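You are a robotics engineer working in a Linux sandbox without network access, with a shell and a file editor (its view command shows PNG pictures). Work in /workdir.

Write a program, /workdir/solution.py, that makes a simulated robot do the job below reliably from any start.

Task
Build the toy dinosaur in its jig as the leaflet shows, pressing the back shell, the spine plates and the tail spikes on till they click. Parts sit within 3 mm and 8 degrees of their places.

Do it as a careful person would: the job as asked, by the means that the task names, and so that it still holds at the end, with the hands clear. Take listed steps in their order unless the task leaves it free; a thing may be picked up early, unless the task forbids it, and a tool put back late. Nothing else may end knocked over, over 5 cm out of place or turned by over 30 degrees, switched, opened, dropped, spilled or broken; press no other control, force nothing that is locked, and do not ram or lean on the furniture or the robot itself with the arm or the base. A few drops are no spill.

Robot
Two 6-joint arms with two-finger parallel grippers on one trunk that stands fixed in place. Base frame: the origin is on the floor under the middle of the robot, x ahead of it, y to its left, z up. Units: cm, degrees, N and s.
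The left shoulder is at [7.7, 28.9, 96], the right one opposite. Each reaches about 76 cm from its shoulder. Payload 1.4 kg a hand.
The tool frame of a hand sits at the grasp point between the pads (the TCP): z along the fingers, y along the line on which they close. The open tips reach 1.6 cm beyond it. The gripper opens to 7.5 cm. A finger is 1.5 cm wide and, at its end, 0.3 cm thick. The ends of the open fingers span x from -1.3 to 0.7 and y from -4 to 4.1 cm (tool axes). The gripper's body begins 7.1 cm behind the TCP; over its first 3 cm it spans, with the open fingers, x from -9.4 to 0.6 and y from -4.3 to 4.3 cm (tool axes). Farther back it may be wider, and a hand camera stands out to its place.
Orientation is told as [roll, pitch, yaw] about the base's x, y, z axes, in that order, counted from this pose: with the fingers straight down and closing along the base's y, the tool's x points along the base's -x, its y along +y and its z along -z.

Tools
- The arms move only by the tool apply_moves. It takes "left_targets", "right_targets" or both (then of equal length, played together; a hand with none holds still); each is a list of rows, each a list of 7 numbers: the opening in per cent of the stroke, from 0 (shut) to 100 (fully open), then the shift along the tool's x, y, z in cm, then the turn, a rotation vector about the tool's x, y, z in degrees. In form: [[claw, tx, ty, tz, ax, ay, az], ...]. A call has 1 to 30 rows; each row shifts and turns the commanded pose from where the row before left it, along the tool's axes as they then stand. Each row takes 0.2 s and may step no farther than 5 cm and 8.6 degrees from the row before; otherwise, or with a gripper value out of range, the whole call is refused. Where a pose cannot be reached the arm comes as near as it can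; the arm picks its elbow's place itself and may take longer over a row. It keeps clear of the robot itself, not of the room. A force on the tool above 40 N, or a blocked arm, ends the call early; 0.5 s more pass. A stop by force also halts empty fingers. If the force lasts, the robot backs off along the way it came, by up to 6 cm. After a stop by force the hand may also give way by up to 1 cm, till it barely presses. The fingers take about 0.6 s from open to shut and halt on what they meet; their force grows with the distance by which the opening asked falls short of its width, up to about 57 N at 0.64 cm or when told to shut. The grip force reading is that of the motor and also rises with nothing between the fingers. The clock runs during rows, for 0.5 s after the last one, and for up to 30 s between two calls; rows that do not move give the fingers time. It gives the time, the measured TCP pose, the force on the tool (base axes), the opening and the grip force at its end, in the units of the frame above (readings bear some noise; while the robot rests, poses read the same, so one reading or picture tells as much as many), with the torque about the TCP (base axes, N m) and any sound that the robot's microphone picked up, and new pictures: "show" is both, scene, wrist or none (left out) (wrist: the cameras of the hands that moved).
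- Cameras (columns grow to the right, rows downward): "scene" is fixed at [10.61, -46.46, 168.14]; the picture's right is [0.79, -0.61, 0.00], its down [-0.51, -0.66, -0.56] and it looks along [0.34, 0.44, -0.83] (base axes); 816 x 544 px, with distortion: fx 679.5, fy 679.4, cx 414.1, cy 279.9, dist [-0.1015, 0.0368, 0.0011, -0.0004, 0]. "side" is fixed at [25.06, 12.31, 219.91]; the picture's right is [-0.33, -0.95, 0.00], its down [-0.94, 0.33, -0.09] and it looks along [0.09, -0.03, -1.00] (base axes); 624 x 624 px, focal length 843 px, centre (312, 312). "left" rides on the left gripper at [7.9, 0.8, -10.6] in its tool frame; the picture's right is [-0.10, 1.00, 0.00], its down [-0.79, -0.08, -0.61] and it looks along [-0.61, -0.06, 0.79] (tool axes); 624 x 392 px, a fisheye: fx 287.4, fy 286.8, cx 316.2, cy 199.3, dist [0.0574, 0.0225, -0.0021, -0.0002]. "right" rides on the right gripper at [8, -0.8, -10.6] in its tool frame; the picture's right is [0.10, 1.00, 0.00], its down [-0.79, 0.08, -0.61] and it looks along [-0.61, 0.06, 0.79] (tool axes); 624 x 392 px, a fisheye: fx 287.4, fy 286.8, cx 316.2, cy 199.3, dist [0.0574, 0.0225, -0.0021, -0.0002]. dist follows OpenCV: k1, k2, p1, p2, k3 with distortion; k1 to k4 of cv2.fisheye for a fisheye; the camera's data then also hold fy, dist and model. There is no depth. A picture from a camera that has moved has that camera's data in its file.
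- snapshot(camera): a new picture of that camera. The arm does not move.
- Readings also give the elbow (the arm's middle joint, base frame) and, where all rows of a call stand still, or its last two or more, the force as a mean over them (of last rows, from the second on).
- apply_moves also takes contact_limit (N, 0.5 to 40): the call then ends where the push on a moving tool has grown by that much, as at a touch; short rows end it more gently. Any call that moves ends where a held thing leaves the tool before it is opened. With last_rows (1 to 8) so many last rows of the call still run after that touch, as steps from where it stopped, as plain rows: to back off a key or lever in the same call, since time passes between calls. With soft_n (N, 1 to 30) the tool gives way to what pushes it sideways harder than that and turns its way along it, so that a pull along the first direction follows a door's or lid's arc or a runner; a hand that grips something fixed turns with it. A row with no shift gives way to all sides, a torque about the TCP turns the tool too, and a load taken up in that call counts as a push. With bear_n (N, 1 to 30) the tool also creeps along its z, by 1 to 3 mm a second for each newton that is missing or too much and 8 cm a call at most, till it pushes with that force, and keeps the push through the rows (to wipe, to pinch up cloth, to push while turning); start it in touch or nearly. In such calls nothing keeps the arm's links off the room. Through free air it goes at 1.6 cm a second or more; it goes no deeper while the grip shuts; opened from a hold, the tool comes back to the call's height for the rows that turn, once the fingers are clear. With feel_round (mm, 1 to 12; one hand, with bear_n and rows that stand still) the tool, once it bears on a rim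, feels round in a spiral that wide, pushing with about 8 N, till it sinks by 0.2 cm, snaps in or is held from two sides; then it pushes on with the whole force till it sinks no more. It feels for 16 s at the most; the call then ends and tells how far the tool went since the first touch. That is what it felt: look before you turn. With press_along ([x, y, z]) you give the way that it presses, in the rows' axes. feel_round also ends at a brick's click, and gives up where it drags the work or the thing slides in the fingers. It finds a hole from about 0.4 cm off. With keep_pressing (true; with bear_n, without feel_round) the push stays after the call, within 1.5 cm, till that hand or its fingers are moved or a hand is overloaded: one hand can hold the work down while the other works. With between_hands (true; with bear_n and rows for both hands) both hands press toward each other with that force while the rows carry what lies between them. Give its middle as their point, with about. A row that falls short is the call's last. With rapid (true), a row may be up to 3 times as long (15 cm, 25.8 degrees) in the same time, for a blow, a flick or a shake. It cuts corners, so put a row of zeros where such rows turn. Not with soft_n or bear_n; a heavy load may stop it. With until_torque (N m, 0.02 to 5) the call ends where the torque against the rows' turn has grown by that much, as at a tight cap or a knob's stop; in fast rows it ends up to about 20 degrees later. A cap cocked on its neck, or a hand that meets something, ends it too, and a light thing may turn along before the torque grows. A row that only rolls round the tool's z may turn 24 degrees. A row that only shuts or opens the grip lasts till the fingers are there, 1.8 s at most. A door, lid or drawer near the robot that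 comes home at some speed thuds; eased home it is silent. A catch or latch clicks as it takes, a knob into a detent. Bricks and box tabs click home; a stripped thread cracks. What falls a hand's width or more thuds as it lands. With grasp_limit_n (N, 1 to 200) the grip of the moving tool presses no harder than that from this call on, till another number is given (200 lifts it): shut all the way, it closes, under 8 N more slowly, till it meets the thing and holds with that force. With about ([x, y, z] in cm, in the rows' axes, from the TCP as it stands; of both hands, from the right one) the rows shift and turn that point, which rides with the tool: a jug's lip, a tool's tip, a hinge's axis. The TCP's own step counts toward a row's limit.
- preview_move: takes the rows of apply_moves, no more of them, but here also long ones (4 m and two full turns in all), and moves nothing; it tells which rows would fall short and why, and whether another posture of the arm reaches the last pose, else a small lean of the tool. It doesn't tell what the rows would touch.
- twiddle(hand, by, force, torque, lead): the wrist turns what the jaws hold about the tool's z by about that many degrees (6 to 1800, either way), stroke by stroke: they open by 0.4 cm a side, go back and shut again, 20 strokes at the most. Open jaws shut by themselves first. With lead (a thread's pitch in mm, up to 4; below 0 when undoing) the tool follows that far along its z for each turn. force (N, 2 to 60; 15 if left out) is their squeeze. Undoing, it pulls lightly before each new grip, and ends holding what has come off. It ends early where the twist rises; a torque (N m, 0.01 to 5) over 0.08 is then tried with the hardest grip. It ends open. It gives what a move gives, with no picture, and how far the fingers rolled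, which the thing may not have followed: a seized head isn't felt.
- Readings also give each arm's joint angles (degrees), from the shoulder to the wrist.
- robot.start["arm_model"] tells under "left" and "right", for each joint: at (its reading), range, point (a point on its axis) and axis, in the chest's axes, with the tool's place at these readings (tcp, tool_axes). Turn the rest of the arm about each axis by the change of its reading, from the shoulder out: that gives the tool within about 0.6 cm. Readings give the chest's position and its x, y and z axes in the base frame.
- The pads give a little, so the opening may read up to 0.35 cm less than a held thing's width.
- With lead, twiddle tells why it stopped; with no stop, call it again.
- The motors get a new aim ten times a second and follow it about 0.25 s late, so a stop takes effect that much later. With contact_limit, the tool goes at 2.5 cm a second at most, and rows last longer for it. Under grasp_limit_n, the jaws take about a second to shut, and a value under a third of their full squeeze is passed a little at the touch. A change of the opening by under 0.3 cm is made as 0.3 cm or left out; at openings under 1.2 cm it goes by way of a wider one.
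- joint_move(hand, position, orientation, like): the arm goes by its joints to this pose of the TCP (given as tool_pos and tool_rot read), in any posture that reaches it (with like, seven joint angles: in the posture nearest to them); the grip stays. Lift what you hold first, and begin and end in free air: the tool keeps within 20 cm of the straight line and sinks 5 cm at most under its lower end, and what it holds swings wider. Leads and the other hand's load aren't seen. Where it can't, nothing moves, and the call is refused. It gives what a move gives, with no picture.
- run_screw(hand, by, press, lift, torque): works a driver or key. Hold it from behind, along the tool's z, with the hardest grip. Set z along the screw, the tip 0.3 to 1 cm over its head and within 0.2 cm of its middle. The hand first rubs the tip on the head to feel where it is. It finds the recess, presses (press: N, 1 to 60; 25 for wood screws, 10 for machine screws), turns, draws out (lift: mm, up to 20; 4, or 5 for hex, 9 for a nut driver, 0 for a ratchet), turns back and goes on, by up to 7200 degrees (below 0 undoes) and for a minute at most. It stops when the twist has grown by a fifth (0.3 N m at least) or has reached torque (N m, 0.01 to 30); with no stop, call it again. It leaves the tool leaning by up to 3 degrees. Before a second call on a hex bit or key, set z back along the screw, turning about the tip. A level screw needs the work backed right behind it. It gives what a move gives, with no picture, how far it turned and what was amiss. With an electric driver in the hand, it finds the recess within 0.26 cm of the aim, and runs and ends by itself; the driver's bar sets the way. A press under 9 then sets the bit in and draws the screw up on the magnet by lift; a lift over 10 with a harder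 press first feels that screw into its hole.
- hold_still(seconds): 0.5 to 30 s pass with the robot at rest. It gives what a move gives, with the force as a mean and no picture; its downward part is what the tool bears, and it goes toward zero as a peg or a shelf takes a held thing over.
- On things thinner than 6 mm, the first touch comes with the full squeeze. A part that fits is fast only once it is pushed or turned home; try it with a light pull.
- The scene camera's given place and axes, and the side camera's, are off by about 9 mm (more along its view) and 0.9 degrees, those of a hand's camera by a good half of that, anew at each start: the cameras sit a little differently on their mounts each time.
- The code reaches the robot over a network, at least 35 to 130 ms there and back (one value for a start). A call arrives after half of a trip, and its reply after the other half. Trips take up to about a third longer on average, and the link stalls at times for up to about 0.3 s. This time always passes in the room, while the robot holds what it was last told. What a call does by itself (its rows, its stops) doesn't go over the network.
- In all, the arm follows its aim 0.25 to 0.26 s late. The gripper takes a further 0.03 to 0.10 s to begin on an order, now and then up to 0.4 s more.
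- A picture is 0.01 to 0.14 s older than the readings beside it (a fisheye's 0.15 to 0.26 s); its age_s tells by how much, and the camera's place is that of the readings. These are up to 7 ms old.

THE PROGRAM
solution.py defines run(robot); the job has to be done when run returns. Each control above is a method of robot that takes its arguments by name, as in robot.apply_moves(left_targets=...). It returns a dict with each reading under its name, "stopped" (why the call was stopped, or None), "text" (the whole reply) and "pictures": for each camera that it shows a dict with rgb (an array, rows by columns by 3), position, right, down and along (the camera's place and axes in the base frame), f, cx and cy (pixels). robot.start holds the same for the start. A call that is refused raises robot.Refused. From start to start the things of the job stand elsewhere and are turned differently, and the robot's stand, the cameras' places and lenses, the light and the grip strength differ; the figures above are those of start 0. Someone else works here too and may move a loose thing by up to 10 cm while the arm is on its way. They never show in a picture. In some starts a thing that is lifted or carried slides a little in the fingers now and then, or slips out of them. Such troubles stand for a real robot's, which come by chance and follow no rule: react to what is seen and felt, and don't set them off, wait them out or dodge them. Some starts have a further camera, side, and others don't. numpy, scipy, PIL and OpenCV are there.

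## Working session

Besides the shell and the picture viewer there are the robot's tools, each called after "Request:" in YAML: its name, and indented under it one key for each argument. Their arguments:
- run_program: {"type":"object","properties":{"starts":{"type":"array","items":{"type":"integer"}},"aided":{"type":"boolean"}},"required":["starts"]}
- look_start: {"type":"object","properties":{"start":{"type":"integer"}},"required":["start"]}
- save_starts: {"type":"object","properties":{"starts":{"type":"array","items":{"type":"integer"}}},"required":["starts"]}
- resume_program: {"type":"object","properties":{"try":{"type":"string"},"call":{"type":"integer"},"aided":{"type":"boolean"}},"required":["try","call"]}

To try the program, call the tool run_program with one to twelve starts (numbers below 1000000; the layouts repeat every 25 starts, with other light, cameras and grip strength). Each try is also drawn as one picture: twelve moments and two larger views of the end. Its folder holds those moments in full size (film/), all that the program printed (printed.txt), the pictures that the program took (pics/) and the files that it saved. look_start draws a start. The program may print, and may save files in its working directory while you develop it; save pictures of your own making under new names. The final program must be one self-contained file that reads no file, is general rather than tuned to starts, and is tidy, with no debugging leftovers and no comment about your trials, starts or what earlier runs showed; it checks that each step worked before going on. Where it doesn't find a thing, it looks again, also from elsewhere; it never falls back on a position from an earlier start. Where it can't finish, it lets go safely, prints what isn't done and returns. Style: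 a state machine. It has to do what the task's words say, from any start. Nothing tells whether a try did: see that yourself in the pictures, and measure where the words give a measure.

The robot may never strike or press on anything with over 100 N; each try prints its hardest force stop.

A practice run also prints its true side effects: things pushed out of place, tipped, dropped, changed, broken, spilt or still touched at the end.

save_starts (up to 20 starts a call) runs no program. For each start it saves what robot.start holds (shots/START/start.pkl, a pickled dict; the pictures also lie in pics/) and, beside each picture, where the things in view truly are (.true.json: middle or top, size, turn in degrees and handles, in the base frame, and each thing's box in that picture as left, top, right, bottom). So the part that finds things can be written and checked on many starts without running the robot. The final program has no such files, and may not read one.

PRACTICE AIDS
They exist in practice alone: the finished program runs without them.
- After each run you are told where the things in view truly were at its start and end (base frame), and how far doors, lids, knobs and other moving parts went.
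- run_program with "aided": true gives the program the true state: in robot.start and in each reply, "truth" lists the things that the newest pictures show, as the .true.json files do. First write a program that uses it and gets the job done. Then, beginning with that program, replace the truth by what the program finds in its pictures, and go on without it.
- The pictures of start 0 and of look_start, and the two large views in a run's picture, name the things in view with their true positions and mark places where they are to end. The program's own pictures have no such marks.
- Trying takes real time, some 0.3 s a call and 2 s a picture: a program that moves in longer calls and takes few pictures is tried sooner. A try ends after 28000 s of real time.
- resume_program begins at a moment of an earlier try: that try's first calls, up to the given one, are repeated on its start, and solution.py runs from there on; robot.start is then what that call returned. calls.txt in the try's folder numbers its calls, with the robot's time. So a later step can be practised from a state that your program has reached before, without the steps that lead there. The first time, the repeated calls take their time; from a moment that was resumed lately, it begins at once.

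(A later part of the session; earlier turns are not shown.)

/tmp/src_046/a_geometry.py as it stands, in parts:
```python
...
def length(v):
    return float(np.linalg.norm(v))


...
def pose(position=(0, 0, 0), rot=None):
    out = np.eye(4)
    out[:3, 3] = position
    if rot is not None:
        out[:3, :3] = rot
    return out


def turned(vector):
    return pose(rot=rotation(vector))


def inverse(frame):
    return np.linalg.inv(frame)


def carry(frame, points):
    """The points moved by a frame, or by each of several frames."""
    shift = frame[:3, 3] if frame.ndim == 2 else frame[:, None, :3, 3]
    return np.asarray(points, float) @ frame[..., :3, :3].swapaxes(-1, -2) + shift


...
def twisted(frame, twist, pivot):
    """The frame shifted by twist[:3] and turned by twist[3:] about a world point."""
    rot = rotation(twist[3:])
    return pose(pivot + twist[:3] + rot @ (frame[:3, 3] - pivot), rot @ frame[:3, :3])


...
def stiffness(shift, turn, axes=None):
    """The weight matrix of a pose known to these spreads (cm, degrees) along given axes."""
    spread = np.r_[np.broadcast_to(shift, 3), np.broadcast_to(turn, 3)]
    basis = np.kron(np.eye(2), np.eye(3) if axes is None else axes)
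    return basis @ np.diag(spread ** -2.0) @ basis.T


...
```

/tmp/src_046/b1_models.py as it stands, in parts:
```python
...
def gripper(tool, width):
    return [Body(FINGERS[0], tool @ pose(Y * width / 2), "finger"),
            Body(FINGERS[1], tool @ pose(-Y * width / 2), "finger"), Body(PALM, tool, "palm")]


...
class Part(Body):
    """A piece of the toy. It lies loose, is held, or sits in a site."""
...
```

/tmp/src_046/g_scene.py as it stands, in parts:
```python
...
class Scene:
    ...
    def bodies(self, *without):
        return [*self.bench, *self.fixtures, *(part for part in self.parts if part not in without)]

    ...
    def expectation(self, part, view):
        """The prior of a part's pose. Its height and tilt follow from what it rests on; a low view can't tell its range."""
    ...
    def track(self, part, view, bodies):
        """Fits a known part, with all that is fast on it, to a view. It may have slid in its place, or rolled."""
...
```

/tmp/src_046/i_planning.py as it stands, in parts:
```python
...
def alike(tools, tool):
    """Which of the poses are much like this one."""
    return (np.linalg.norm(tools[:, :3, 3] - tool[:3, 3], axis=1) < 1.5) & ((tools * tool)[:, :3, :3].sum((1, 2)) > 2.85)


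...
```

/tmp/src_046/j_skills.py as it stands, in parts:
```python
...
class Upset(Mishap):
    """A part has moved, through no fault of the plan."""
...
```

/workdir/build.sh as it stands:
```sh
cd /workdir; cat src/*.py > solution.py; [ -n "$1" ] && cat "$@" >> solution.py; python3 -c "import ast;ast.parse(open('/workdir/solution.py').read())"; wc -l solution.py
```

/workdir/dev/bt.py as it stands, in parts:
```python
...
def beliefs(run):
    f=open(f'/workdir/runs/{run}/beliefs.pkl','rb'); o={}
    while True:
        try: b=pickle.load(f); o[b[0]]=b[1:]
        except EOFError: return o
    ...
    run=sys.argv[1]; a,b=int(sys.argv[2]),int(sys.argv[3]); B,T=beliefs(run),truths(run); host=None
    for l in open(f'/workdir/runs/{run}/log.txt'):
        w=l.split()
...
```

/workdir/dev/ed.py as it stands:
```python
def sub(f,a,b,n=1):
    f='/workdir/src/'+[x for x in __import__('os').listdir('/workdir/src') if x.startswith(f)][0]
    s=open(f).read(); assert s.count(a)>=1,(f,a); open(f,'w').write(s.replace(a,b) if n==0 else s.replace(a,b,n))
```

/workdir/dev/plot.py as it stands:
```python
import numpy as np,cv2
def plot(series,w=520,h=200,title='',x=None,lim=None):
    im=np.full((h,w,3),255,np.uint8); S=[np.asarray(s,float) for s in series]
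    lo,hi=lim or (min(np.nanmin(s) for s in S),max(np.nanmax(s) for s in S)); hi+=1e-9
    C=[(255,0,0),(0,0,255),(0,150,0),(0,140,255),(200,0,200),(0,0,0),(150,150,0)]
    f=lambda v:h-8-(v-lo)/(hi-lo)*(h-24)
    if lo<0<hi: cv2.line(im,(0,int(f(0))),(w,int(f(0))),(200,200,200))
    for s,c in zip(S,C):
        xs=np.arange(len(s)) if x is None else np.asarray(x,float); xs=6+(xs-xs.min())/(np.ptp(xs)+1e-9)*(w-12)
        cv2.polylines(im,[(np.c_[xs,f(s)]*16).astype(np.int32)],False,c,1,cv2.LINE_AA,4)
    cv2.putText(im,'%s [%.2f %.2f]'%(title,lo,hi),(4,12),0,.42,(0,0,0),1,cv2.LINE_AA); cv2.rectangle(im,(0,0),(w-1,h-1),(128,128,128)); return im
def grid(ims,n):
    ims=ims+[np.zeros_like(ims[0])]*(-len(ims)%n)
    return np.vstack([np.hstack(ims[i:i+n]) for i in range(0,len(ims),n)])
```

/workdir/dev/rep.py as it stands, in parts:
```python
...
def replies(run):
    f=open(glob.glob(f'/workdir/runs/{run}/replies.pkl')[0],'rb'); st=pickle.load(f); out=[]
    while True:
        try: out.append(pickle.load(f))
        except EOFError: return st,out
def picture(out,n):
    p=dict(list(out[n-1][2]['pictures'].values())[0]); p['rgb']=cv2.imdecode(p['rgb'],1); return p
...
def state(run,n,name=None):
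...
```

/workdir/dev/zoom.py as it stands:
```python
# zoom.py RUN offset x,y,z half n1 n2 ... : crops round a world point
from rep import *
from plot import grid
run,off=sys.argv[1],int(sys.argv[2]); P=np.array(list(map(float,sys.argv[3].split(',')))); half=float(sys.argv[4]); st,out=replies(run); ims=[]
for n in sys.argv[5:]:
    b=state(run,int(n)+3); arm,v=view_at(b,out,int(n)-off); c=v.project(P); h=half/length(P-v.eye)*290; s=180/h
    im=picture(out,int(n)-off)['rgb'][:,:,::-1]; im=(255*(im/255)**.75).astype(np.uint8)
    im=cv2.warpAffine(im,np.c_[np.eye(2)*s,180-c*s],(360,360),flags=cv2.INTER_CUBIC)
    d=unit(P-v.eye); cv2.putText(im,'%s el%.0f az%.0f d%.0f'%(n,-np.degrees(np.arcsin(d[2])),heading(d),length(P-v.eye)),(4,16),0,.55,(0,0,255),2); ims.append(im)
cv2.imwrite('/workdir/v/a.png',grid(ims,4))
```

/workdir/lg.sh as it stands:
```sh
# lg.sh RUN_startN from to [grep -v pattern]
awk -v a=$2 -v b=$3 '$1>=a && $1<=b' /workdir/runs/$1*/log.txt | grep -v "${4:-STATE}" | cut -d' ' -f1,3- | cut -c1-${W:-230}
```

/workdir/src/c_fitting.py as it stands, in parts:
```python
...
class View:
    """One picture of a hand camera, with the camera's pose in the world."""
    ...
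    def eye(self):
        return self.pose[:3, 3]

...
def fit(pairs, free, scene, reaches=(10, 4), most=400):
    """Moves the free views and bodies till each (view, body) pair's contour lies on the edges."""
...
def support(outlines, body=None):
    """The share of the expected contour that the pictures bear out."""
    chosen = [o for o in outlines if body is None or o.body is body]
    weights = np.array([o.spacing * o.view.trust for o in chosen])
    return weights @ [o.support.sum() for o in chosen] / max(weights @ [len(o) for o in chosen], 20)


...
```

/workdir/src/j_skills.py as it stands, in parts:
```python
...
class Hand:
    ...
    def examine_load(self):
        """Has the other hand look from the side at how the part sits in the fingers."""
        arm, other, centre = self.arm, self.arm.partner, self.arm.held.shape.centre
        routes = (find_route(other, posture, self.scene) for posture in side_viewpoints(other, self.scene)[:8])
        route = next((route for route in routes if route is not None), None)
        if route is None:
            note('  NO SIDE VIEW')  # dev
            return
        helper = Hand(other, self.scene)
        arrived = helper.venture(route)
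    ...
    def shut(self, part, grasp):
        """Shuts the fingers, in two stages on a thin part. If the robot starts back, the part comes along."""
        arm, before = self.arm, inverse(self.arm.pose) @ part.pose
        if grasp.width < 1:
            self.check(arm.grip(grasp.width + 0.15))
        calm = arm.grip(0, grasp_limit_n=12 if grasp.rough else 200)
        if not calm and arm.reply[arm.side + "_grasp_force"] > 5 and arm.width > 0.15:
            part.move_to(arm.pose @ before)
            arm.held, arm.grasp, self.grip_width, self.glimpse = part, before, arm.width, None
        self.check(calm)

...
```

View /workdir/runs/046_start100/film.png

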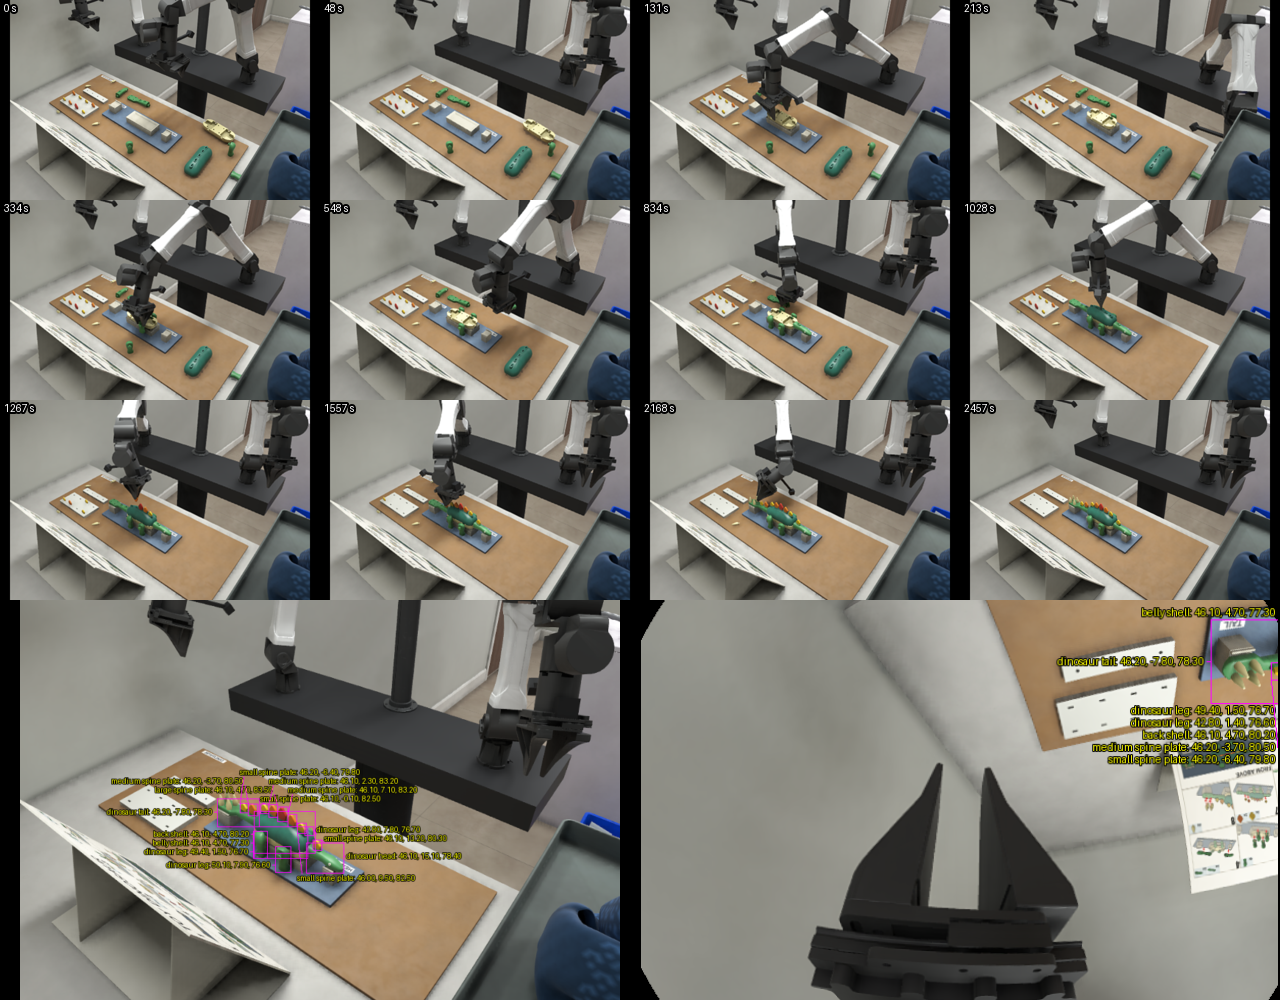

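```bash
cd /workdir && W=200 bash lg.sh 046_start100 160 292 | grep -E "look#|held|PLAN" | cut -c1-170; grep -h INSPECT runs/046_start*/log.txt | sed 's/\[[^]]*|[^]]*\]//g' | cut -c1-200; sed -n '/^def make_leg/,/^def make_head/p' src/b1_models.py; cat dev/rep.py
```

```text
162  look#162 0.66 [-0.4 -0.1 -0.2|0.1 0.0 -0.0] | leg 0.71 [-1.1 -0.8 3.9|0.1 7.4 1.2] | belly 0.52 [0.2 0.2 -0.3|0.2 6.8 -0.1]
162 PLAN leg left cost 2.0 from [-6.4 44.9  2.1] to leg [0. 0. 0.]  [[0.0, 1.0, 0.0], [0.26, 0.0, -0.97], [0.93, 0.0, 5.39]]
166  look#166 0.74 [1.9 -0.5 0.1|0.2 -0.3 -0.1] | leg 0.61 [0.7 -0.2 0.0|-1.2 -0.1 -3.4]
176  look#176 0.76 [0.4 0.8 -1.3|0.3 0.0 -0.1] | leg 0.61 [-0.6 -0.2 0.0|-0.1 0.0 -2.1]
180  look#180 0.74 [0.6 0.0 -1.1|0.2 -0.1 -0.0] | leg 0.55 [-0.4 -0.0 -0.0|-0.1 0.8 -1.0]
188  look#188 0.69 [-1.2 -0.6 0.7|-0.1 0.2 -0.2] | belly 0.46 [0.3 -0.2 -0.1|0.2 -0.1 0.0]
188   held 0.65 [-0.7 -0.2 0.7|-0.0 0.2 0.4] w 2.41
190  look#190 0.84 [1.8 -1.8 0.2|-0.1 -0.2 0.1]
191  look#191 0.84 [0.3 -0.1 0.1|-0.0 -0.0 0.0]
197 REPLAN cost 7.1 to None [ 9.4 12.   0. ]
199  look#199 0.92 [0.4 0.3 0.6|0.0 -0.1 -0.0]
199   held 0.66 [0.8 0.4 -0.7|1.0 -2.2 -0.5] w 2.41
201  look#201 0.95 [-0.6 2.2 1.6|0.4 -0.1 0.2]
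202  look#202 0.92 [-0.1 0.1 -0.0|0.0 0.0 -0.0]
222  look#222 0.83 [-0.1 0.3 -0.6|0.0 0.0 -0.0] | leg 0.62 [-0.5 -0.7 0.0|0.0 1.4 0.0]
222 PLAN leg left cost 3.0 from [10.  11.9  2.9] to leg [-0. -0. -0.]  [[0.0, 1.0, 0.0], [0.38, 0.0, -0.92], [0.81, 0.0, 5.35]]
226  look#226 0.84 [0.7 0.3 0.4|0.0 -0.2 0.0] | leg 0.63 [-0.3 0.2 0.0|-0.0 0.0 2.1]
234  look#234 0.83 [-0.0 -0.6 0.5|-0.0 -0.1 -0.0] | leg 0.66 [0.6 -0.8 0.1|0.1 0.1 -2.8]
241  look#241 0.81 [0.1 0.1 -0.0|-0.0 -0.0 -0.1] | leg 0.58 [0.2 -0.2 -0.0|0.4 -0.1 -6.5]
248  look#248 0.82 [-0.4 -0.6 0.7|0.0 -0.0 0.0] | belly 0.81 [-0.1 -0.1 -0.1|-0.1 0.1 -0.0]
248   held 0.58 [-1.3 -0.3 -0.5|-1.0 3.4 1.4] w 2.44
250  look#250 0.84 [0.7 -0.7 0.3|0.0 -0.1 -0.1]
251  look#251 0.84 [-0.0 -0.1 -0.2|0.0 0.0 -0.0]
262  look#262 0.66 [0.0 -0.0 0.4|0.0 0.0 -0.0] | belly 0.59 [-1.2 0.1 -0.2|-0.1 0.1 1.4]
281  look#281 0.64 [0.2 0.1 -0.1|0.0 -0.0 0.1] | belly 0.55 [-0.6 0.2 0.0|-0.0 0.1 0.6]
290  look#290 0.78 [-0.4 -0.3 -0.2|-0.0 0.1 -0.1] | leg 0.53 [3.2 -0.7 0.1|1.5 -1.8 -5.5] | belly 0.73 [0.5 1.0 0.1|0.1 -0.2 0.1]
290 PLAN leg left cost 8.9 from [12.8  5.4  2.9] to None [10.5  4.3  0. ]  [[-1.0, 0.0, 0.0], [0.0, 0.5, -0.87], [0.51, -0.64, 5.51]]
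735 893s INSPECT leg [0.57 0.4 ]  leg [0.46 0.43]  leg [0.59 0.77]  leg [0.86]  head [0.78]  tail [0.67 0.85] 
1965 2450s INSPECT leg [0.61]  leg [0.34 0.39]  leg [0.77]  leg [0.82]  head [0.79]  tail [0.85] 
522 622s INSPECT leg [0.6  0.43]  leg [0.81 0.79]  leg [0.56 0.77]  leg [0.85]  head [0.71 0.7 ]  tail [0.71 0.82] 
1777 2273s INSPECT leg [0.65 0.86]  leg [0.73 0.89]  leg []  leg [0.7]  head [0.78]  tail [0.73] 
622 747s INSPECT leg [0.6  0.74]  leg [0.84]  leg [0.66 0.68]  leg []  head [0.75 0.75]  tail [0.68 0.79] 
3083 3690s INSPECT leg [0.69 0.68]  leg [0.81]  leg [0.72]  leg []  head [0.76 0.77]  tail [0.82] 
651 702s INSPECT leg [0.79]  leg [0.82 0.73]  leg [0.73 0.61]  leg [0.84 0.82]  head [0.78]  tail [0.84 0.88] 
1783 2085s INSPECT leg [0.71 0.76]  leg [0.86 0.9 ]  leg [0.64 0.73]  leg [0.8  0.84]  head [0.87]  tail [0.76] 
622 729s INSPECT leg [0.74 0.74]  leg []  leg [0.68 0.62]  leg [0.84 0.86]  head [0.79 0.69]  tail [0.82 0.85] 
1836 2298s INSPECT leg [0.66]  leg [0.6  0.89]  leg [0.74]  leg [0.82]  head [0.84]  tail [0.82] 
620 700s INSPECT leg [0.76 0.74]  leg []  leg [0.7  0.67]  leg [0.78 0.84]  head [0.81 0.73]  tail [0.79 0.88] 
2147 2526s INSPECT leg [0.64 0.89]  leg []  leg [0.71]  leg [0.9]  head [0.87]  tail [0.82] 
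533 637s INSPECT leg [0.66 0.59]  leg []  leg [0.6]  leg [0.65 0.77]  head [0.78 0.75]  tail [0.76] 
1922 2404s INSPECT leg [0.74]  leg [0.62]  leg [0.66]  leg []  head [0.8]  tail [0.79] 
521 602s INSPECT leg [0.65 0.66]  leg [0.82]  leg [0.61 0.69]  leg [0.9]  head [0.68 0.76]  tail [0.71 0.77] 
2164 2677s INSPECT leg [0.75]  leg [0.87]  leg [0.6]  leg [0.75]  head [0.81]  tail [] 
628 734s INSPECT leg [0.82 0.65]  leg [0.9]  leg [0.7  0.64]  leg [0.85 0.81]  head [0.8]  tail [0.72 0.81] 
2897 3567s INSPECT leg [0.8]  leg [0.89]  leg [0.71]  leg [0.77]  head [0.86]  tail [] 
785 974s INSPECT leg [0.8  0.65]  leg []  leg [0.71 0.65]  leg [0.85 0.85]  head [0.78 0.66]  tail [0.82 0.68] 
2457 3019s INSPECT leg [0.78]  leg [0.84]  leg [0.74]  leg [0.8]  head [0.85]  tail [] 
568 683s INSPECT leg [0.67 0.67]  leg [0.82]  leg [0.64 0.73]  leg [0.78 0.88]  head [0.76 0.73]  tail [0.75 0.82] 
1937 2404s INSPECT leg [0.63]  leg [0.61]  leg []  leg [0.64]  head [0.78]  tail [0.75] 
1203 1338s INSPECT leg [0.17 0.22]  leg [0.84]  leg [0.57 0.62]  leg [0.83]  head [0.78]  tail [0.67 0.8 ] 
1343 1512s INSPECT leg [0.59 0.67]  leg [0.83]  leg [0.57 0.62]  leg [0.79]  head [0.79]  tail [0.66 0.79] 
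2729 3217s INSPECT leg [0.9]  leg [0.75]  leg [0.79]  leg [0.46]  head [0.82]  tail [0.79] 
def make_leg():
    """The origin lies under the flat inner face; x points to the toes."""
    rings = [level(z, a, b, 2.6, 20, a) for z, a, b in (
        (0, 0.96, 1.14), (0.1, 0.98, 1.18), (1.39, 0.77, 0.89), (2.33, 0.8, 0.97), (3.56, 0.885, 1.29),
        (4.67, 0.885, 1.29), (5.35, 0.705, 0.98), (5.7, 0.39, 0.4))]
    return Shape([(np.vstack(rings[a:b]), GREEN) for a, b in ((0, 3), (2, 4), (3, 6), (5, 8))]
                 + stud(4.35, 0.35, 0.54, 0.62, 0.21))


def make_head():
from lib import *
def replies(run):
    f=open(glob.glob(f'/workdir/runs/{run}/replies.pkl')[0],'rb'); st=pickle.load(f); out=[]
    while True:
        try: out.append(pickle.load(f))
        except EOFError: return st,out
def picture(out,n):
    p=dict(list(out[n-1][2]['pictures'].values())[0]); p['rgb']=cv2.imdecode(p['rgb'],1); return p
def joint_history(run,side):
    st,out=replies(run); ch=Chain(st,side); cmd=None; H=[]
    for i,(name,kw,r) in enumerate(out):
        if isinstance(r,str): continue
        q=ch.solve(read_pose(r,side),np.array(r[side+'_joint angles'])[MOTORS])[0]
        if name=='joint_move' and kw['hand']==side:
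            ro,pi,ya=kw['orientation']; cmd=pose(kw['position'],rotation(Z*ya)@rotation(Y*pi)@rotation(X*ro))@DOWN; n=1
        elif side+'_targets' in kw and cmd is not None:
            n=0
            for row in kw[side+'_targets']: cmd=cmd@pose(row[1:4],rotation(row[4:])); n+=any(abs(v)>0 for v in row[1:])
        else: continue
        H.append((i+1,n,ch.solve(cmd,q)[0],q,r))
    return ch,H
import io
def state(run,n,name=None):
    class L(pickle.Unpickler):
        def persistent_load(s,p): return None if p[0]=='robot' else globals()[p[1]] if p[0]=='class' else SHAPES[p[1]] if p[0]=='shape' else p[1]
    f=open(f'/workdir/runs/{run}/states.pkl','rb'); best=None
    while True:
        try: s=pickle.load(f)
        except EOFError: break
        if s[0]<=n and name in(None,s[2]): best=s
    b=L(io.BytesIO(best[3])).load()
    for p in b.scene.parts+[x for x in [b.move and b.move.part] if x]:
        if 'pose' in p.__dict__: p.own_pose=p.__dict__.pop('pose')
    return b
def view_at(b,out,n):
    r=out[n-1][2]; side=list(r['pictures'])[0]; arm=[a for a in b.arms if a.side==side][0]; arm.read(r)
    v=View(picture(out,n),arm.pose@arm.mount,arm.balance); v.pivot=inverse(arm.mount)[:3,3]; v.riders=gripper(inverse(arm.mount),arm.width); v.prior=(v.pose,np.linalg.inv(arm.calibration.doubt()))
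    return arm,v
if __name__=='__main__':
    from plot import grid
    st,out=replies(sys.argv[1]); ims=[picture(out,int(n))['rgb'][:,:,::-1] for n in sys.argv[2:]]
    cv2.imwrite('/workdir/v/a.png',grid(ims,min(len(ims),2 if len(ims)<5 else 3)))
```

```bash
cd /workdir/dev && python3 zoom.py 046_start100 0 -6.4,44.9,2.1 5 $(grep "look#" ../runs/046_start100/log.txt | awk '$1>=162 && $1<=181 {print $1}') && cp ../v/a.png ../v/b.png; python3 zoom.py 046_start100 0 10,11.9,2.9 5 $(grep "look#" ../runs/046_start100/log.txt | awk '$1>=215 && $1<=242 {print $1}'); python3 -c "
import cv2,numpy as np
a,b=cv2.imread('/workdir/v/b.png'),cv2.imread('/workdir/v/a.png'); print(a.shape,b.shape); w=max(a.shape[1],b.shape[1]); cv2.imwrite('/workdir/v/c.png',np.vstack([np.pad(x,((0,0),(0,w-x.shape[1]),(0,0))) for x in (a,b)]))"
```

```text
(360, 1440, 3) (360, 1440, 3)
```

View /workdir/v/c.png

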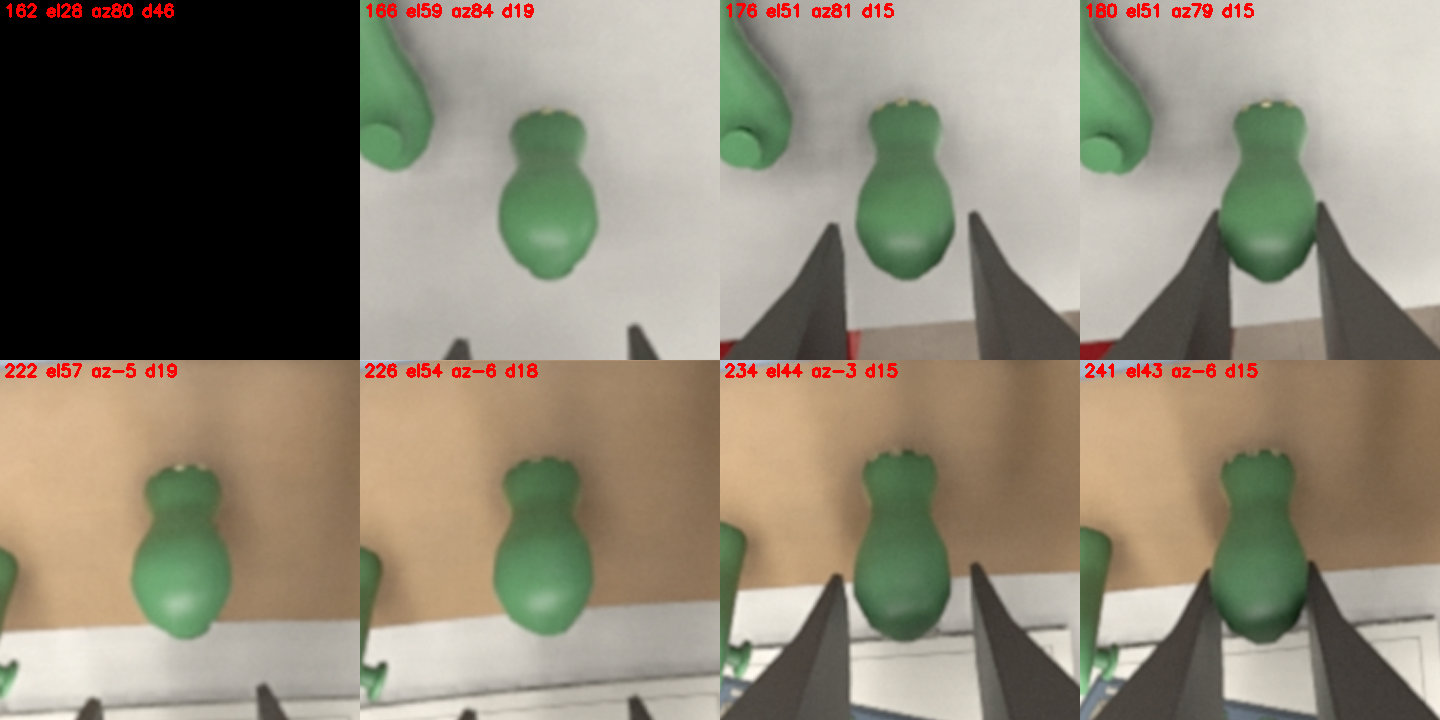

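```bash
cd /workdir/dev && cat > t_fl.py <<'EOF'
from bt import *
import glob
ABOUT=pose((0.885,0,0))@turned(Z*180)@pose((-0.885,0,0))
def mk(b,out,B,n):
    side,tool,parts=B[n]; arm=[a for a in b.arms if a.side==side][0]; r=out[n-1][2]
    v=View(picture(out,n),tool@arm.mount,arm.balance); v.riders=gripper(inverse(arm.mount),r[side+'_width']); v.screens=[arm.beam]; return v,tool,r[side+'_width']
def world(b,parts,skip):
    o=[*b.scene.bench,*b.scene.fixtures]
    for p in parts:
        if p is not skip: o.append(Part(p[0],p[1]))
    return o
for run in sys.argv[2:]:
    B=beliefs(run); st,out=replies(run); out=[o for o in out if not isinstance(o[2],str)]; b=state(run,200); looks=[]; res=[]
    for l in open(f'/workdir/runs/{run}/log.txt'):
        w=l.split()
        if len(w)<3 or not w[0].isdigit(): continue
        n=int(w[0])
        if w[2].startswith('look#'): looks.append(n)
        if sys.argv[1]=='A' and w[2]=='EXAMINE':
            parts=B[looks[-1]][2]; h=[p for p in parts if p[2]][0]
            if h[0]!='leg': continue
            v0,_,_=mk(b,out,B,looks[-2]); v1,tool,wd=mk(b,out,B,looks[-1]); q=[]
            for f in (np.eye(4),ABOUT):
                part=Part('leg',h[1]@f); part.prior=(part.pose,stiffness([.5,.04,.5],[1,5,1],tool[:3,:3]))
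                q.append(support(fit([(v0,part),(v1,part)],[part],world(b,parts,h)+gripper(tool,wd),(12,6,3),200)))
            res.append('%d:%.2f/%.2f'%(n,*q))
        if sys.argv[1]=='B' and w[2].startswith('look#') and '| leg' in l and 'belly' not in l:
            parts=B[n][2]; v,tool,wd=mk(b,out,B,n)
            h=min([p for p in parts if p[0]=='leg'],key=lambda p:length(p[1][:3,3]-tool[:3,3]))
            if h[3] or h[2] or wd<2.7: continue
            q=[]
            for f in (np.eye(4),ABOUT):
                part=Part('leg',h[1]@f); part.lies_flat=True; part.prior=b.scene.expectation(part,v)
                q.append(support(fit([(v,part)],[part],world(b,parts,h),(10,5))))
            if h[1][2,2]>.9: res.append('%d:%.0f'%(n,100*(q[0]-q[1])))
    print(run,*res,flush=True)
EOF
R=$(cd ../runs; ls -d 046_start*); (python3 t_fl.py A $R > /tmp/A.txt 2>&1 &  python3 t_fl.py B $R > /tmp/B.txt 2>&1; wait); cat /tmp/A.txt /tmp/B.txt
```

```text
046_start100 192:0.50/0.74 203:0.53/0.78 252:0.44/0.68 363:0.73/0.49
046_start101 289:0.75/0.54
046_start102 317:0.75/0.51 429:0.82/0.53
046_start103
046_start104
046_start105
046_start106 247:0.78/0.50 313:0.79/0.49
046_start107
046_start108
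046_start97
046_start98 294:0.76/0.56 356:0.79/0.57
046_start99 1252:0.79/0.52
046_start100 103:29 113:25 166:-24 176:-22 222:-23 226:-25 234:-19 293:62 304:59 332:61 335:24 343:10 508:8 511:39 519:28
046_start101 101:23 110:19 161:33 170:31 218:33 227:27 258:35 261:22 270:15 326:27 334:23
046_start102 130:16 138:15 187:26 196:21 246:32 257:34 288:32 291:23 301:12 358:61 366:52 398:55 404:28 413:22
046_start103 103:31 111:33 143:31 146:25 156:18 206:31 215:32 258:30 268:34 299:35 302:27 310:13 362:36 371:36 402:37 405:31 413:30
046_start104 129:21 138:19 186:31 194:31 248:22 258:27 290:28 293:22 303:15 354:33 364:32 399:30 402:28 411:24
046_start105 125:27 134:22 185:34 194:37 245:29 255:31 285:28 288:24 301:13 348:54 356:53 390:59 393:30 402:24
046_start106 100:17 110:20 161:28 170:33 220:23 230:23 284:34 297:29
046_start107 104:17 113:19 167:32 178:33 233:21 241:13 293:37 302:29
046_start108 101:19 110:17 164:33 175:27 230:27 240:32 274:32 277:23 288:18 427:24 430:31 440:29
046_start97 107:27 115:33 150:28 153:23 162:19 216:32 226:34 276:29 286:33 318:28 321:21 332:19 389:28 399:32 444:22 454:25
046_start98 103:24 113:9 165:34 173:37 221:29 231:33 263:31 266:24 276:14 327:31 336:22
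046_start99 612:22 622:19 674:33 684:27 714:3 723:29 734:31 787:31 795:29 830:34 835:24 844:16 898:23 906:28 939:31 942:30 952:26 1277:27 1280:23 1290:22
```

```bash
cd /workdir/dev && python3 - <<'EOF'
from ed import sub
sub('g', '''    def look(self, arm, *parts):
''', '''    def turn_about(self, leg, view):
        """Turns a loose leg about if it fits a view better so, for its two faces look alike. Returns whether it did."""
        before, quality = leg.pose, leg.quality
        leg.pose = twisted(before, np.r_[0, 0, 0, 180 * before[:3, 2]], carry(before, 0.885 * X))
        self.track(leg, view, self.bodies())
        if leg.quality > max(quality + 0.1, 0.55):
            return True
        leg.pose, leg.quality = before, quality
        return False

    def look(self, arm, *parts):
''')
sub('j', '''        view = self.look(part)
        plain = share_in_sight''', '''        view = self.look(part)
        if part.name == "leg" and part.site is None and self.scene.turn_about(part, view):
            raise Upset("the leg faces the other way")
        plain = share_in_sight''')
EOF
cd .. && bash build.sh ex/zlog.py && cd dev && cat > t_fl2.py <<'EOF'
from bt import *
for run in sys.argv[1:]:
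    B=beliefs(run); st,out=replies(run); out=[o for o in out if not isinstance(o[2],str)]; b=state(run,200); res=[]; sc=b.scene
    for l in open(f'/workdir/runs/{run}/log.txt'):
        w=l.split()
        if len(w)<3 or not w[0].isdigit(): continue
        n=int(w[0])
        if w[2].startswith('look#') and '| leg' in l and 'belly' not in l:
            side,tool,parts=B[n]; arm=[a for a in b.arms if a.side==side][0]; wd=out[n-1][2][side+'_width']
            v=View(picture(out,n),tool@arm.mount,arm.balance); v.riders=gripper(inverse(arm.mount),wd); v.screens=[arm.beam]
            h=min([p for p in parts if p[0]=='leg'],key=lambda p:length(p[1][:3,3]-tool[:3,3]))
            if h[3] or h[2] or out[n-1][2][side+'_grasp_force']>5: continue
            sc.parts=[Part(p[0],p[1]) for p in parts]; leg=sc.parts[[p is h for p in parts].index(True)]
            sc.track(leg,v,sc.bodies()); q=leg.quality; f=leg.pose
            keep=sc.track; qs=[]
            def tr(*a): keep(*a); qs.append(leg.quality)
            sc.track=tr; r=sc.turn_about(leg,v); del sc.track
            if r or f[2,2]<.9 or q-qs[0]<.1: res.append('%d:%s%.0f/%.0f%s'%(n,'' if f[2,2]>.9 else 'L',100*q,100*qs[0],'!FLIP'*r))
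    print(run,*res,flush=True)
EOF
(python3 t_fl2.py $(cd ../runs; ls -d 046_start*) > /tmp/A.txt 2>&1 &  python3 t_fl2.py $(cd ../runs; ls -d 045_start* 044_start*) > /tmp/B.txt 2>&1; wait); cat /tmp/A.txt /tmp/B.txt | cut -c1-330
```

```text
2956 solution.py
046_start100 166:61/85!FLIP 176:63/85!FLIP 222:62/85!FLIP 226:63/88!FLIP 234:66/85!FLIP 343:73/63 406:L83/58 415:L80/48 450:L77/53 453:L91/77 464:L90/68 508:84/75
046_start101
046_start102
046_start103
046_start104
046_start105
046_start106
046_start107
046_start108 339:L74/52 347:L76/44 381:L80/59 384:L90/35 393:L74/28
046_start97
046_start98 113:78/69
046_start99 714:18/55
044_start82
045_start85
045_start86
045_start87 228:L62/52 236:L66/49
045_start88 362:L78/32 372:L76/43
045_start89 120:72/69 521:68/60 531:66/60
045_start90
045_start91
045_start92 278:70/60 346:89/81
045_start93
045_start94
045_start95
045_start96 113:81/72 324:L81/58 333:L80/45 378:L89/28 387:L65/14
```

```bash
cd /workdir && for s in 97 98 99 100 101 102 103 104 105 106 107 108; do echo "$s: $(grep -E "MISHAP|SHOVE|STRAIGHTEN|CAME|NO SIDE|REFUSED" runs/046_start$s/log.txt | sed -E 's/^([0-9]+) [0-9]+s +/\1 /; s/MISHAP (the )?//; s/stopped in row [0-9]+ \(([a-z]+) hand\): //; s/ \(the readings.*//; s/; the commanded.*//; s/ in the fingers//; s/ cost.*//' | tr '\n' ';' | cut -c1-900)"; done
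```

```text
97: 2137 spike slipped out ;2163 fingers don't get round the spike ;
98: 1406 spike lies otherwise than it seemed ;
99: 363 belly does not go in ;395 belly is not where it should be ;404 belly is not where it should be ;714 leg is not where it should be ;1213 leg lies otherwise than it seemed ;1252 leg has slid ;1405 CAME ALONG;1446 back is not where it should be ;
100: 192 leg has slid ;
101: 526 back is not where it should be ;613 back slipped out ;
102: 1093 back does not go in ;1611 medium plate has slid ;1748 large plate has slid ;2021 head has rolled ;2061 STRAIGHTEN head 31 1 left;2823 fingers missed the spike ;2853 fingers missed the spike ;2985 spike has slid ;
103: 987 the force on the tool passed its limit at 40 N;
104: 1672 spike is not where it should be ;1701 fingers missed the spike ;
105: 85 belly has slid ;765 back has slid ;1136 the force on the tool passed its limit at 40 N;1219 medium plate has slid ;2053 spike has slid ;
106: 542 the force on the tool passed its limit at 40 N;
107: 1392 place is out of reach ;1836 the held thing left the tool;1875 spike slipped out ;
108: 521 head has slid ;1199 large plate has slid ;1726 head has rolled ;1755 STRAIGHTEN head 64 1 left;2598 fingers don't get round the spike ;2723 spike has slid ;2783 spike has slid ;2795 spike has slid ;
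```

```bash
cd /workdir && W=180 bash lg.sh 046_start99 50 200 | cut -c1-180 | head -42; W=180 bash lg.sh 046_start99 355 470 | cut -c1-180 | grep -v "look#" | head -24
```

```text
50  look#50 0.77 [-1.1 0.3 0.1|0.1 -0.1 0.1]
50   seated medium plate 0.84
50   seated small plate 0.79
50   seated small plate 0.85
50   seated medium plate 0.80
50   seated small plate 0.79
50   seated large plate 0.84
50   seated medium plate 0.82
50   seated small plate 0.84
50 found leg [-14.9  30.2   2.8] 0.97
50 found leg [ 9.5 30.4  2.9] 0.98
50 found leg [-6.  28.6  2.8] 0.96
50 found head [-10.3 -43.8   1.3] 0.93
50 found tail [  9.8 -11.3   1.3] 0.90
50 found leg [-14.9  20.7   2.8] 0.94
50 found back [-7.3 42.3  1.3] 0.88
50 found spike [-12.9 -18.5   0.6] 0.85
50 found spike [  2.5 -34.9   0.6] 0.74
50 found spike [ 11.4 -22.8   0.6] 0.71
50 found spike [ -4.5 -23.8   0.6] 0.71
50 found belly [ 0.5 24.8  1.3] 0.61
50 missing []
50 PLAN belly shell left cost 0.0 from [ 0.5 24.8  1.3] to belly shell [0. 0. 0.]  [[0.0, -1.0, 0.0], [0.0, 0.0, -1.0], [0.1, 0.0, 0.38]]
54  look#54 0.77 [0.2 8.0 -0.2|-0.2 0.0 0.1] | belly 0.83 [-0.1 6.9 -0.1|0.3 1.1 0.2]
62  look#62 0.77 [-0.2 1.7 0.2|-0.1 0.1 0.1] | belly 0.79 [0.3 1.2 0.1|0.0 0.1 -0.0]
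65   lower 11,4,137 31,-12,101 -14,-6,32 -3,-5,11 -11,-6,7 -6,-6,2 -11,-0,55 -5,0,26 -12,-1,8 6,8,-4
65   at grasp [0.6 0.8 -0.4|0.4 -0.5 0.0]
66   width 5.32 of 5.4 force 54.6
67  look#67 0.73 [-0.1 0.9 0.4|-0.0 0.1 0.0] | belly 0.74 [0.4 0.8 0.0|-0.1 0.0 0.1]
67   grasp [-0.9 -0.0 -0.2|0.5 -0.4 0.0] glimpse [0.1 0.0 -0.1|0.1 0.1 0.0]
73  look#73 0.74 [-1.7 4.2 0.1|-0.1 0.3 0.0]
73   held 0.63 [0.1 -0.0 -0.0|0.2 0.2 0.0] w 5.32
79  look#79 0.79 [-0.6 1.8 0.3|-0.1 0.0 0.0]
90   enter -7,4,5 -0,-1,-10 > [0.0 -0.2 4.6|-0.1 -0.1 -0.1] -40 b45 b45 [-0.6 -1.2 4.5|-0.3 0.1 -0.4] 8.3
92  look#92 0.78 [0.3 2.3 0.0|0.1 -0.0 -0.0]
92   seat [0.2 1.0 4.9|-0.2 0.0 -0.4] axes [ 0.  1. -0.]
96  look#96 0.74 [-0.1 -0.1 -0.1|-0.1 0.1 0.1]
96   held 0.63 [-0.0 -0.1 0.1|0.2 -0.1 0.0] w 5.32
102  look#102 0.79 [-0.7 1.2 -0.0|0.1 0.1 0.0]
114   enter -4,2,7 -4,2,-2 > [-0.8 -0.3 5.0|0.1 -0.2 0.0] -46 b48 b48 [-1.1 -0.7 4.6|0.1 -0.1 0.1] 6.6
116  look#116 0.79 [-0.1 1.9 0.1|0.1 0.0 0.1]
116   seat [-0.9 1.1 5.0|0.2 -0.2 0.1] axes [-0.  1. -0.]
359   enter 11,-5,5 0,-4,-9 > [-1.9 -1.6 4.3|-0.5 -0.5 -0.1] -44 b40 f0,-4,1(12) f2,2,1(17) f6,-4,3(25) f5,1,6(32) f10,-7,8(44) f9,5,11(54) f14,-8,14(60) f12,4,17(60) b56 [-2.6 -1.
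361   seat [-2.4 -1.5 6.1|0.8 -1.5 -0.0] axes [-0.  1. -0.]
363 MISHAP the belly does not go in 
368 REPLAN cost 4.2 to None [-10.5   0.    2.5]
370   held 0.61 [-0.0 -0.0 0.0|-0.0 -0.2 -0.0] w 5.32
384   down [-0.1 0.2 0.6|0.1 -0.1 0.0]
391 PLAN belly shell right cost 0.2 from [-10.5   0.1   1.3] to belly shell [0. 0. 0.]  [[0.0, 1.0, 0.0], [0.26, 0.0, -0.97], [-0.35, 0.0, 0.32]]
395 found belly [-10.5  -1.4   1.3] 0.55
395 MISHAP the belly is not where it should be 
400 PLAN belly shell left cost 0.5 from [-10.5  -1.4   1.3] to belly shell [0. 0. 0.]  [[0.0, -1.0, 0.0], [0.0, 0.0, -1.0], [-1.4, 0.0, 0.38]]
404 found belly [-10.5   0.    1.3] 0.85
404 MISHAP the belly is not where it should be 
410 PLAN belly shell left cost 0.5 from [-10.5   0.    1.3] to belly shell [0. 0. 0.]  [[0.0, -1.0, 0.0], [0.0, 0.0, -1.0], [1.6, 0.0, 0.38]]
424   lower -4,3,119 -1,-2,74 0,9,39 0,3,19 2,3,-1 2,-1,43 -0,-3,37 -3,4,25 -1,7,7 -2,13,-5
424   at grasp [-0.2 1.3 -0.5|-0.1 -0.1 -0.1]
425   width 5.35 of 5.4 force 54.8
426   grasp [-1.1 0.0 -0.9|0.0 0.0 -0.1] glimpse [0.1 -0.0 -0.0|0.1 0.1 -0.0]
432   held 0.62 [0.0 0.0 -0.1|-0.1 0.0 0.1] w 5.35
453   enter 0,-2,6 5,-5,2 > [0.3 -0.4 4.5|-0.6 0.3 -0.1] -40 b44 b44 [-0.2 -0.9 4.0|-0.8 0.4 -0.2] 7.1
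455   seat [0.1 -2.3 4.8|-1.0 0.3 -0.2] axes [ 0.  1. -0.]
458   held 0.61 [0.0 0.0 -0.1|-0.1 -0.0 0.0] w 5.35
```

```bash
cd /workdir && W=180 bash lg.sh 046_start102 640 1200 | cut -c1-180 | grep -E "PLAN|enter|seat|MISHAP|EXAM|grasp \[|PRESS|press" | sed -E 's/enter.*> /enter /' | head -40; for a in "103 975 988" "105 1120 1137" "106 528 543"; do set -- $a; echo == $1; W=170 bash lg.sh 046_start$1 $2 $3 | cut -c1-170 | tail -5; done
```

```text
641   at grasp [-1.0 -0.9 0.1|-0.7 -0.1 -0.2]
643   grasp [0.4 -1.2 0.4|1.2 -0.3 2.3] glimpse [-0.4 -0.1 0.4|-0.1 -0.1 -0.0]
674 PLAN back shell left cost 4.5 from [ 4.1 27.9  2.1] to back shell [0. 0. 0.]  [[0.0, -1.0, 0.0], [0.26, 0.0, -0.97], [-1.21, 0.0, 1.87]]
695   at grasp [-0.4 -0.6 0.3|-0.2 -0.5 0.1]
697   grasp [-0.3 -0.1 0.3|-1.0 -0.3 -0.2] glimpse [-0.1 0.2 0.3|-0.1 -0.1 -0.0]
731   enter [0.8 -0.5 10.7|0.5 -0.2 -0.0] -46 b105 b105 [0.7 -0.5 10.5|0.5 -0.2 -0.0] 3.7
733   seat [1.2 -1.0 11.1|0.2 -0.3 -0.0] axes [ 0. -1. -0.]
762   enter [0.7 0.0 10.4|-0.3 -0.1 -0.1] -46 b102 b102 [-0.1 0.3 10.2|-0.2 0.1 -0.1] 2.5
764   seat [-1.0 0.1 10.9|-0.3 0.4 -0.1] axes [ 0. -1. -0.]
772   EXAMINE 2 0.56 [-0.6 0.2 1.9|-0.2 -0.0 -0.1] [0.55 0.57 0.55 0.56 0.56 0.55 0.55 0.54 0.45]
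814   enter [-0.1 -0.8 8.7|0.2 -0.4 -0.0] -37 b82 f1,-2,2(12) f11,10,7(18) f13,1,5(19) f22,13,3(26) f24,-1,4(25) f27,18,6(31) f36,-12,8(31) f33,21,6(30) f4,-1
816   seat [-1.5 -4.9 9.5|-3.2 2.7 4.9] axes [ 0.1 -1.  -0. ]
866   enter [-0.8 -0.6 8.5|-0.0 -0.3 -0.0] -49 b80 f8,1,2(12) f17,18,-4(18) f20,0,-6(13) f25,23,-6(19) f31,8,-6(12) f36,23,-11(23) f35,5,-13(15) f47,16,-10(25) 
868   seat [1.2 -7.1 7.2|-5.2 1.7 2.3] axes [ 0. -1. -0.]
906   enter [2.4 -0.3 9.1|0.2 -0.2 -0.1] -51 b86 f1,-10,-2(12) f2,1,-4(14) f4,-5,-3(22) f5,-1,-2(30) f12,-8,-2(42) f27,57,-45(51) f4,-1,-1(12) f14,8,-1(18) f14,2
908   seat [-2.0 -3.8 5.1|-3.0 1.0 0.3] axes [ 0. -1. -0.]
916   EXAMINE 2 0.55 [-0.1 0.1 -0.1|-0.1 -0.3 -0.0] [0.55 0.55 0.55 0.54 0.56 0.52 0.54 0.46 0.41]
961   enter [0.3 1.4 8.6|0.1 -0.2 -0.0] -52 b85 f1,-6,0(12) f0,3,-2(16) f7,-4,-2(23) f7,-0,-2(29) f10,-6,1(40) f25,6,8(51) f29,-9,4(57) f36,25,7(60) f3,-9,2(12) f
963   seat [-1.3 -4.2 9.5|-3.0 2.3 3.8] axes [ 0.1 -1.  -0. ]
997   enter [1.2 -1.5 9.6|0.2 -0.4 -0.1] -48 b91 f2,-1,0(12) f8,11,-3(18) f17,4,-5(19) f21,31,-6(28) f27,10,-10(18) f42,22,-11(31) f35,15,-18(24) f44,16,-14(39) 
999   seat [-1.0 -7.6 6.8|-4.7 1.4 1.3] axes [ 0. -1. -0.]
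1041   enter [-0.9 -0.2 9.3|0.2 -0.4 0.0] -46 b90 f5,-2,-4(12) f7,8,-3(17) f9,2,-3(20) f11,11,-3(28) f13,7,-4(34) f17,9,-1(47) f40,-3,-6(57) f48,33,-14(59) f1,-2,
1043   seat [0.1 -8.0 9.7|-4.0 2.0 1.4] axes [ 0. -1. -0.]
1051   EXAMINE 2 0.55 [-0.0 0.0 -0.2|0.0 -0.5 0.0] [0.55 0.55 0.56 0.55 0.55 0.54 0.53 0.48 0.41]
1089   enter [3.8 -0.1 9.0|0.2 -0.7 -0.2] -48 b87 f3,-13,-2(12) f2,-5,-3(12) f4,-12,-3(23) f6,-5,-2(29) f17,-8,-0(42) f21,1,13(49) f26,-16,12(58) f31,11,18(60) 
1091   seat [6.1 -1.8 10.7|-4.1 1.2 1.8] axes [ 0.1 -1.  -0. ]
1093 MISHAP the back does not go in 
1099 REPLAN cost 9.7 to None [-10.5   8.    0.6]
1105   EXAMINE 2 0.62 [0.4 0.1 -1.4|0.1 -0.7 0.2] [0.61 0.61 0.62 0.62 0.62 0.5  0.55 0.46 0.38]
1127 PLAN back shell left cost 7.5 from [-10.4   7.9   2.1] to back shell [0. 0. 0.]  [[0.0, -1.0, 0.0], [0.26, 0.0, -0.97], [-0.21, 0.0, 1.87]]
1145   at grasp [-1.2 -0.1 -0.9|0.6 -0.6 -0.3]
1147   grasp [0.1 -0.2 -0.7|-1.4 0.2 -0.8] glimpse [0.0 0.3 -0.1|-0.0 -0.1 -0.1]
1176   enter [-0.3 -0.3 5.6|0.0 -0.4 -0.0] -42 b17 b17 [-1.0 0.6 1.7|0.4 0.1 -0.2] 3.0
1178   seat [-0.7 0.7 2.7|0.2 0.2 -0.1] axes [ 0. -1. -0.]
1186 PRESS left cost 2.4 [[1.0, -0.0, 0.0], [-0.0, -0.5, -0.87], [0.0, 0.17, 5.41]]
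== 103
981  look#981 0.72 [-0.5 -0.2 0.4|-0.1 0.1 -0.0] | medium plate 0.88 [-0.0 0.4 -0.1|1.2 -0.1 -0.1]
985   lower 19,-1,207 16,1,156 -3,-1,107 2,-3,53 8,-5,25 -2,-5,13 -1,-4,7 -16,5,-16 -19,1,39 -24,-1,24 -16,5,7 9,5,8 8,0,3
985   at grasp [0.8 0.0 0.3|-1.1 0.5 -0.1]
987   ! apply_moves stopped in row 1 (right hand): the force on the tool passed its limit at 40 N (the readings are from after the stop); the commanded pose is now the me
987 MISHAP stopped in row 1 (right hand): the force on the tool passed its limit at 40 N (the readings are from after the stop); the commanded pose is now the measured on
== 105
1128  look#1128 0.79 [0.8 0.9 0.2|0.2 -0.3 0.0] | medium plate 0.70 [0.0 -0.1 -0.0|0.7 0.1 -0.3]
1134   lower -0,17,221 -21,-16,145 -13,-14,101 9,-15,51 0,-16,38 8,-3,21 8,-3,16 -6,3,-12 2,13,39 -11,10,8 -7,9,6 -6,10,6 7,0,11 10,-5,10 -7,-8,-6
1134   at grasp [-0.7 -0.8 -0.6|-0.7 -0.3 0.0]
1136   ! apply_moves stopped in row 1 (right hand): the force on the tool passed its limit at 40 N (the readings are from after the stop); the commanded pose is now the m
1136 MISHAP stopped in row 1 (right hand): the force on the tool passed its limit at 40 N (the readings are from after the stop); the commanded pose is now the measured o
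== 106
533 INSPECT leg [0.66 0.59] [0.8 3.2 0.2|3.1 0.1 -0.9] leg [] [0.2 2.4 0.1|2.7 2.5 4.2] leg [0.6] [1.1 2.3 -0.1|1.1 -1.5 0.9] leg [0.65 0.77] [1.2 2.1 -0.1|2.0 -1.1 -2.5]
533 PLAN back shell left cost 8.3 from [14.4 33.   2.2] to back shell [0. 0. 0.]  [[0.0, 1.0, 0.0], [-0.13, 0.0, -0.99], [-0.95, 0.0, 1.88]]
538  look#538 0.80 [-3.1 1.0 -1.5|-0.0 0.5 0.2] | back 0.77 [0.2 2.6 -0.9|-0.2 0.8 0.1]
542   ! apply_moves stopped in row 1 (left hand): the force on the tool passed its limit at 40 N (the readings are from after the stop); the commanded pose is now the mea
542 MISHAP stopped in row 1 (left hand): the force on the tool passed its limit at 40 N (the readings are from after the stop); the commanded pose is now the measured one
```

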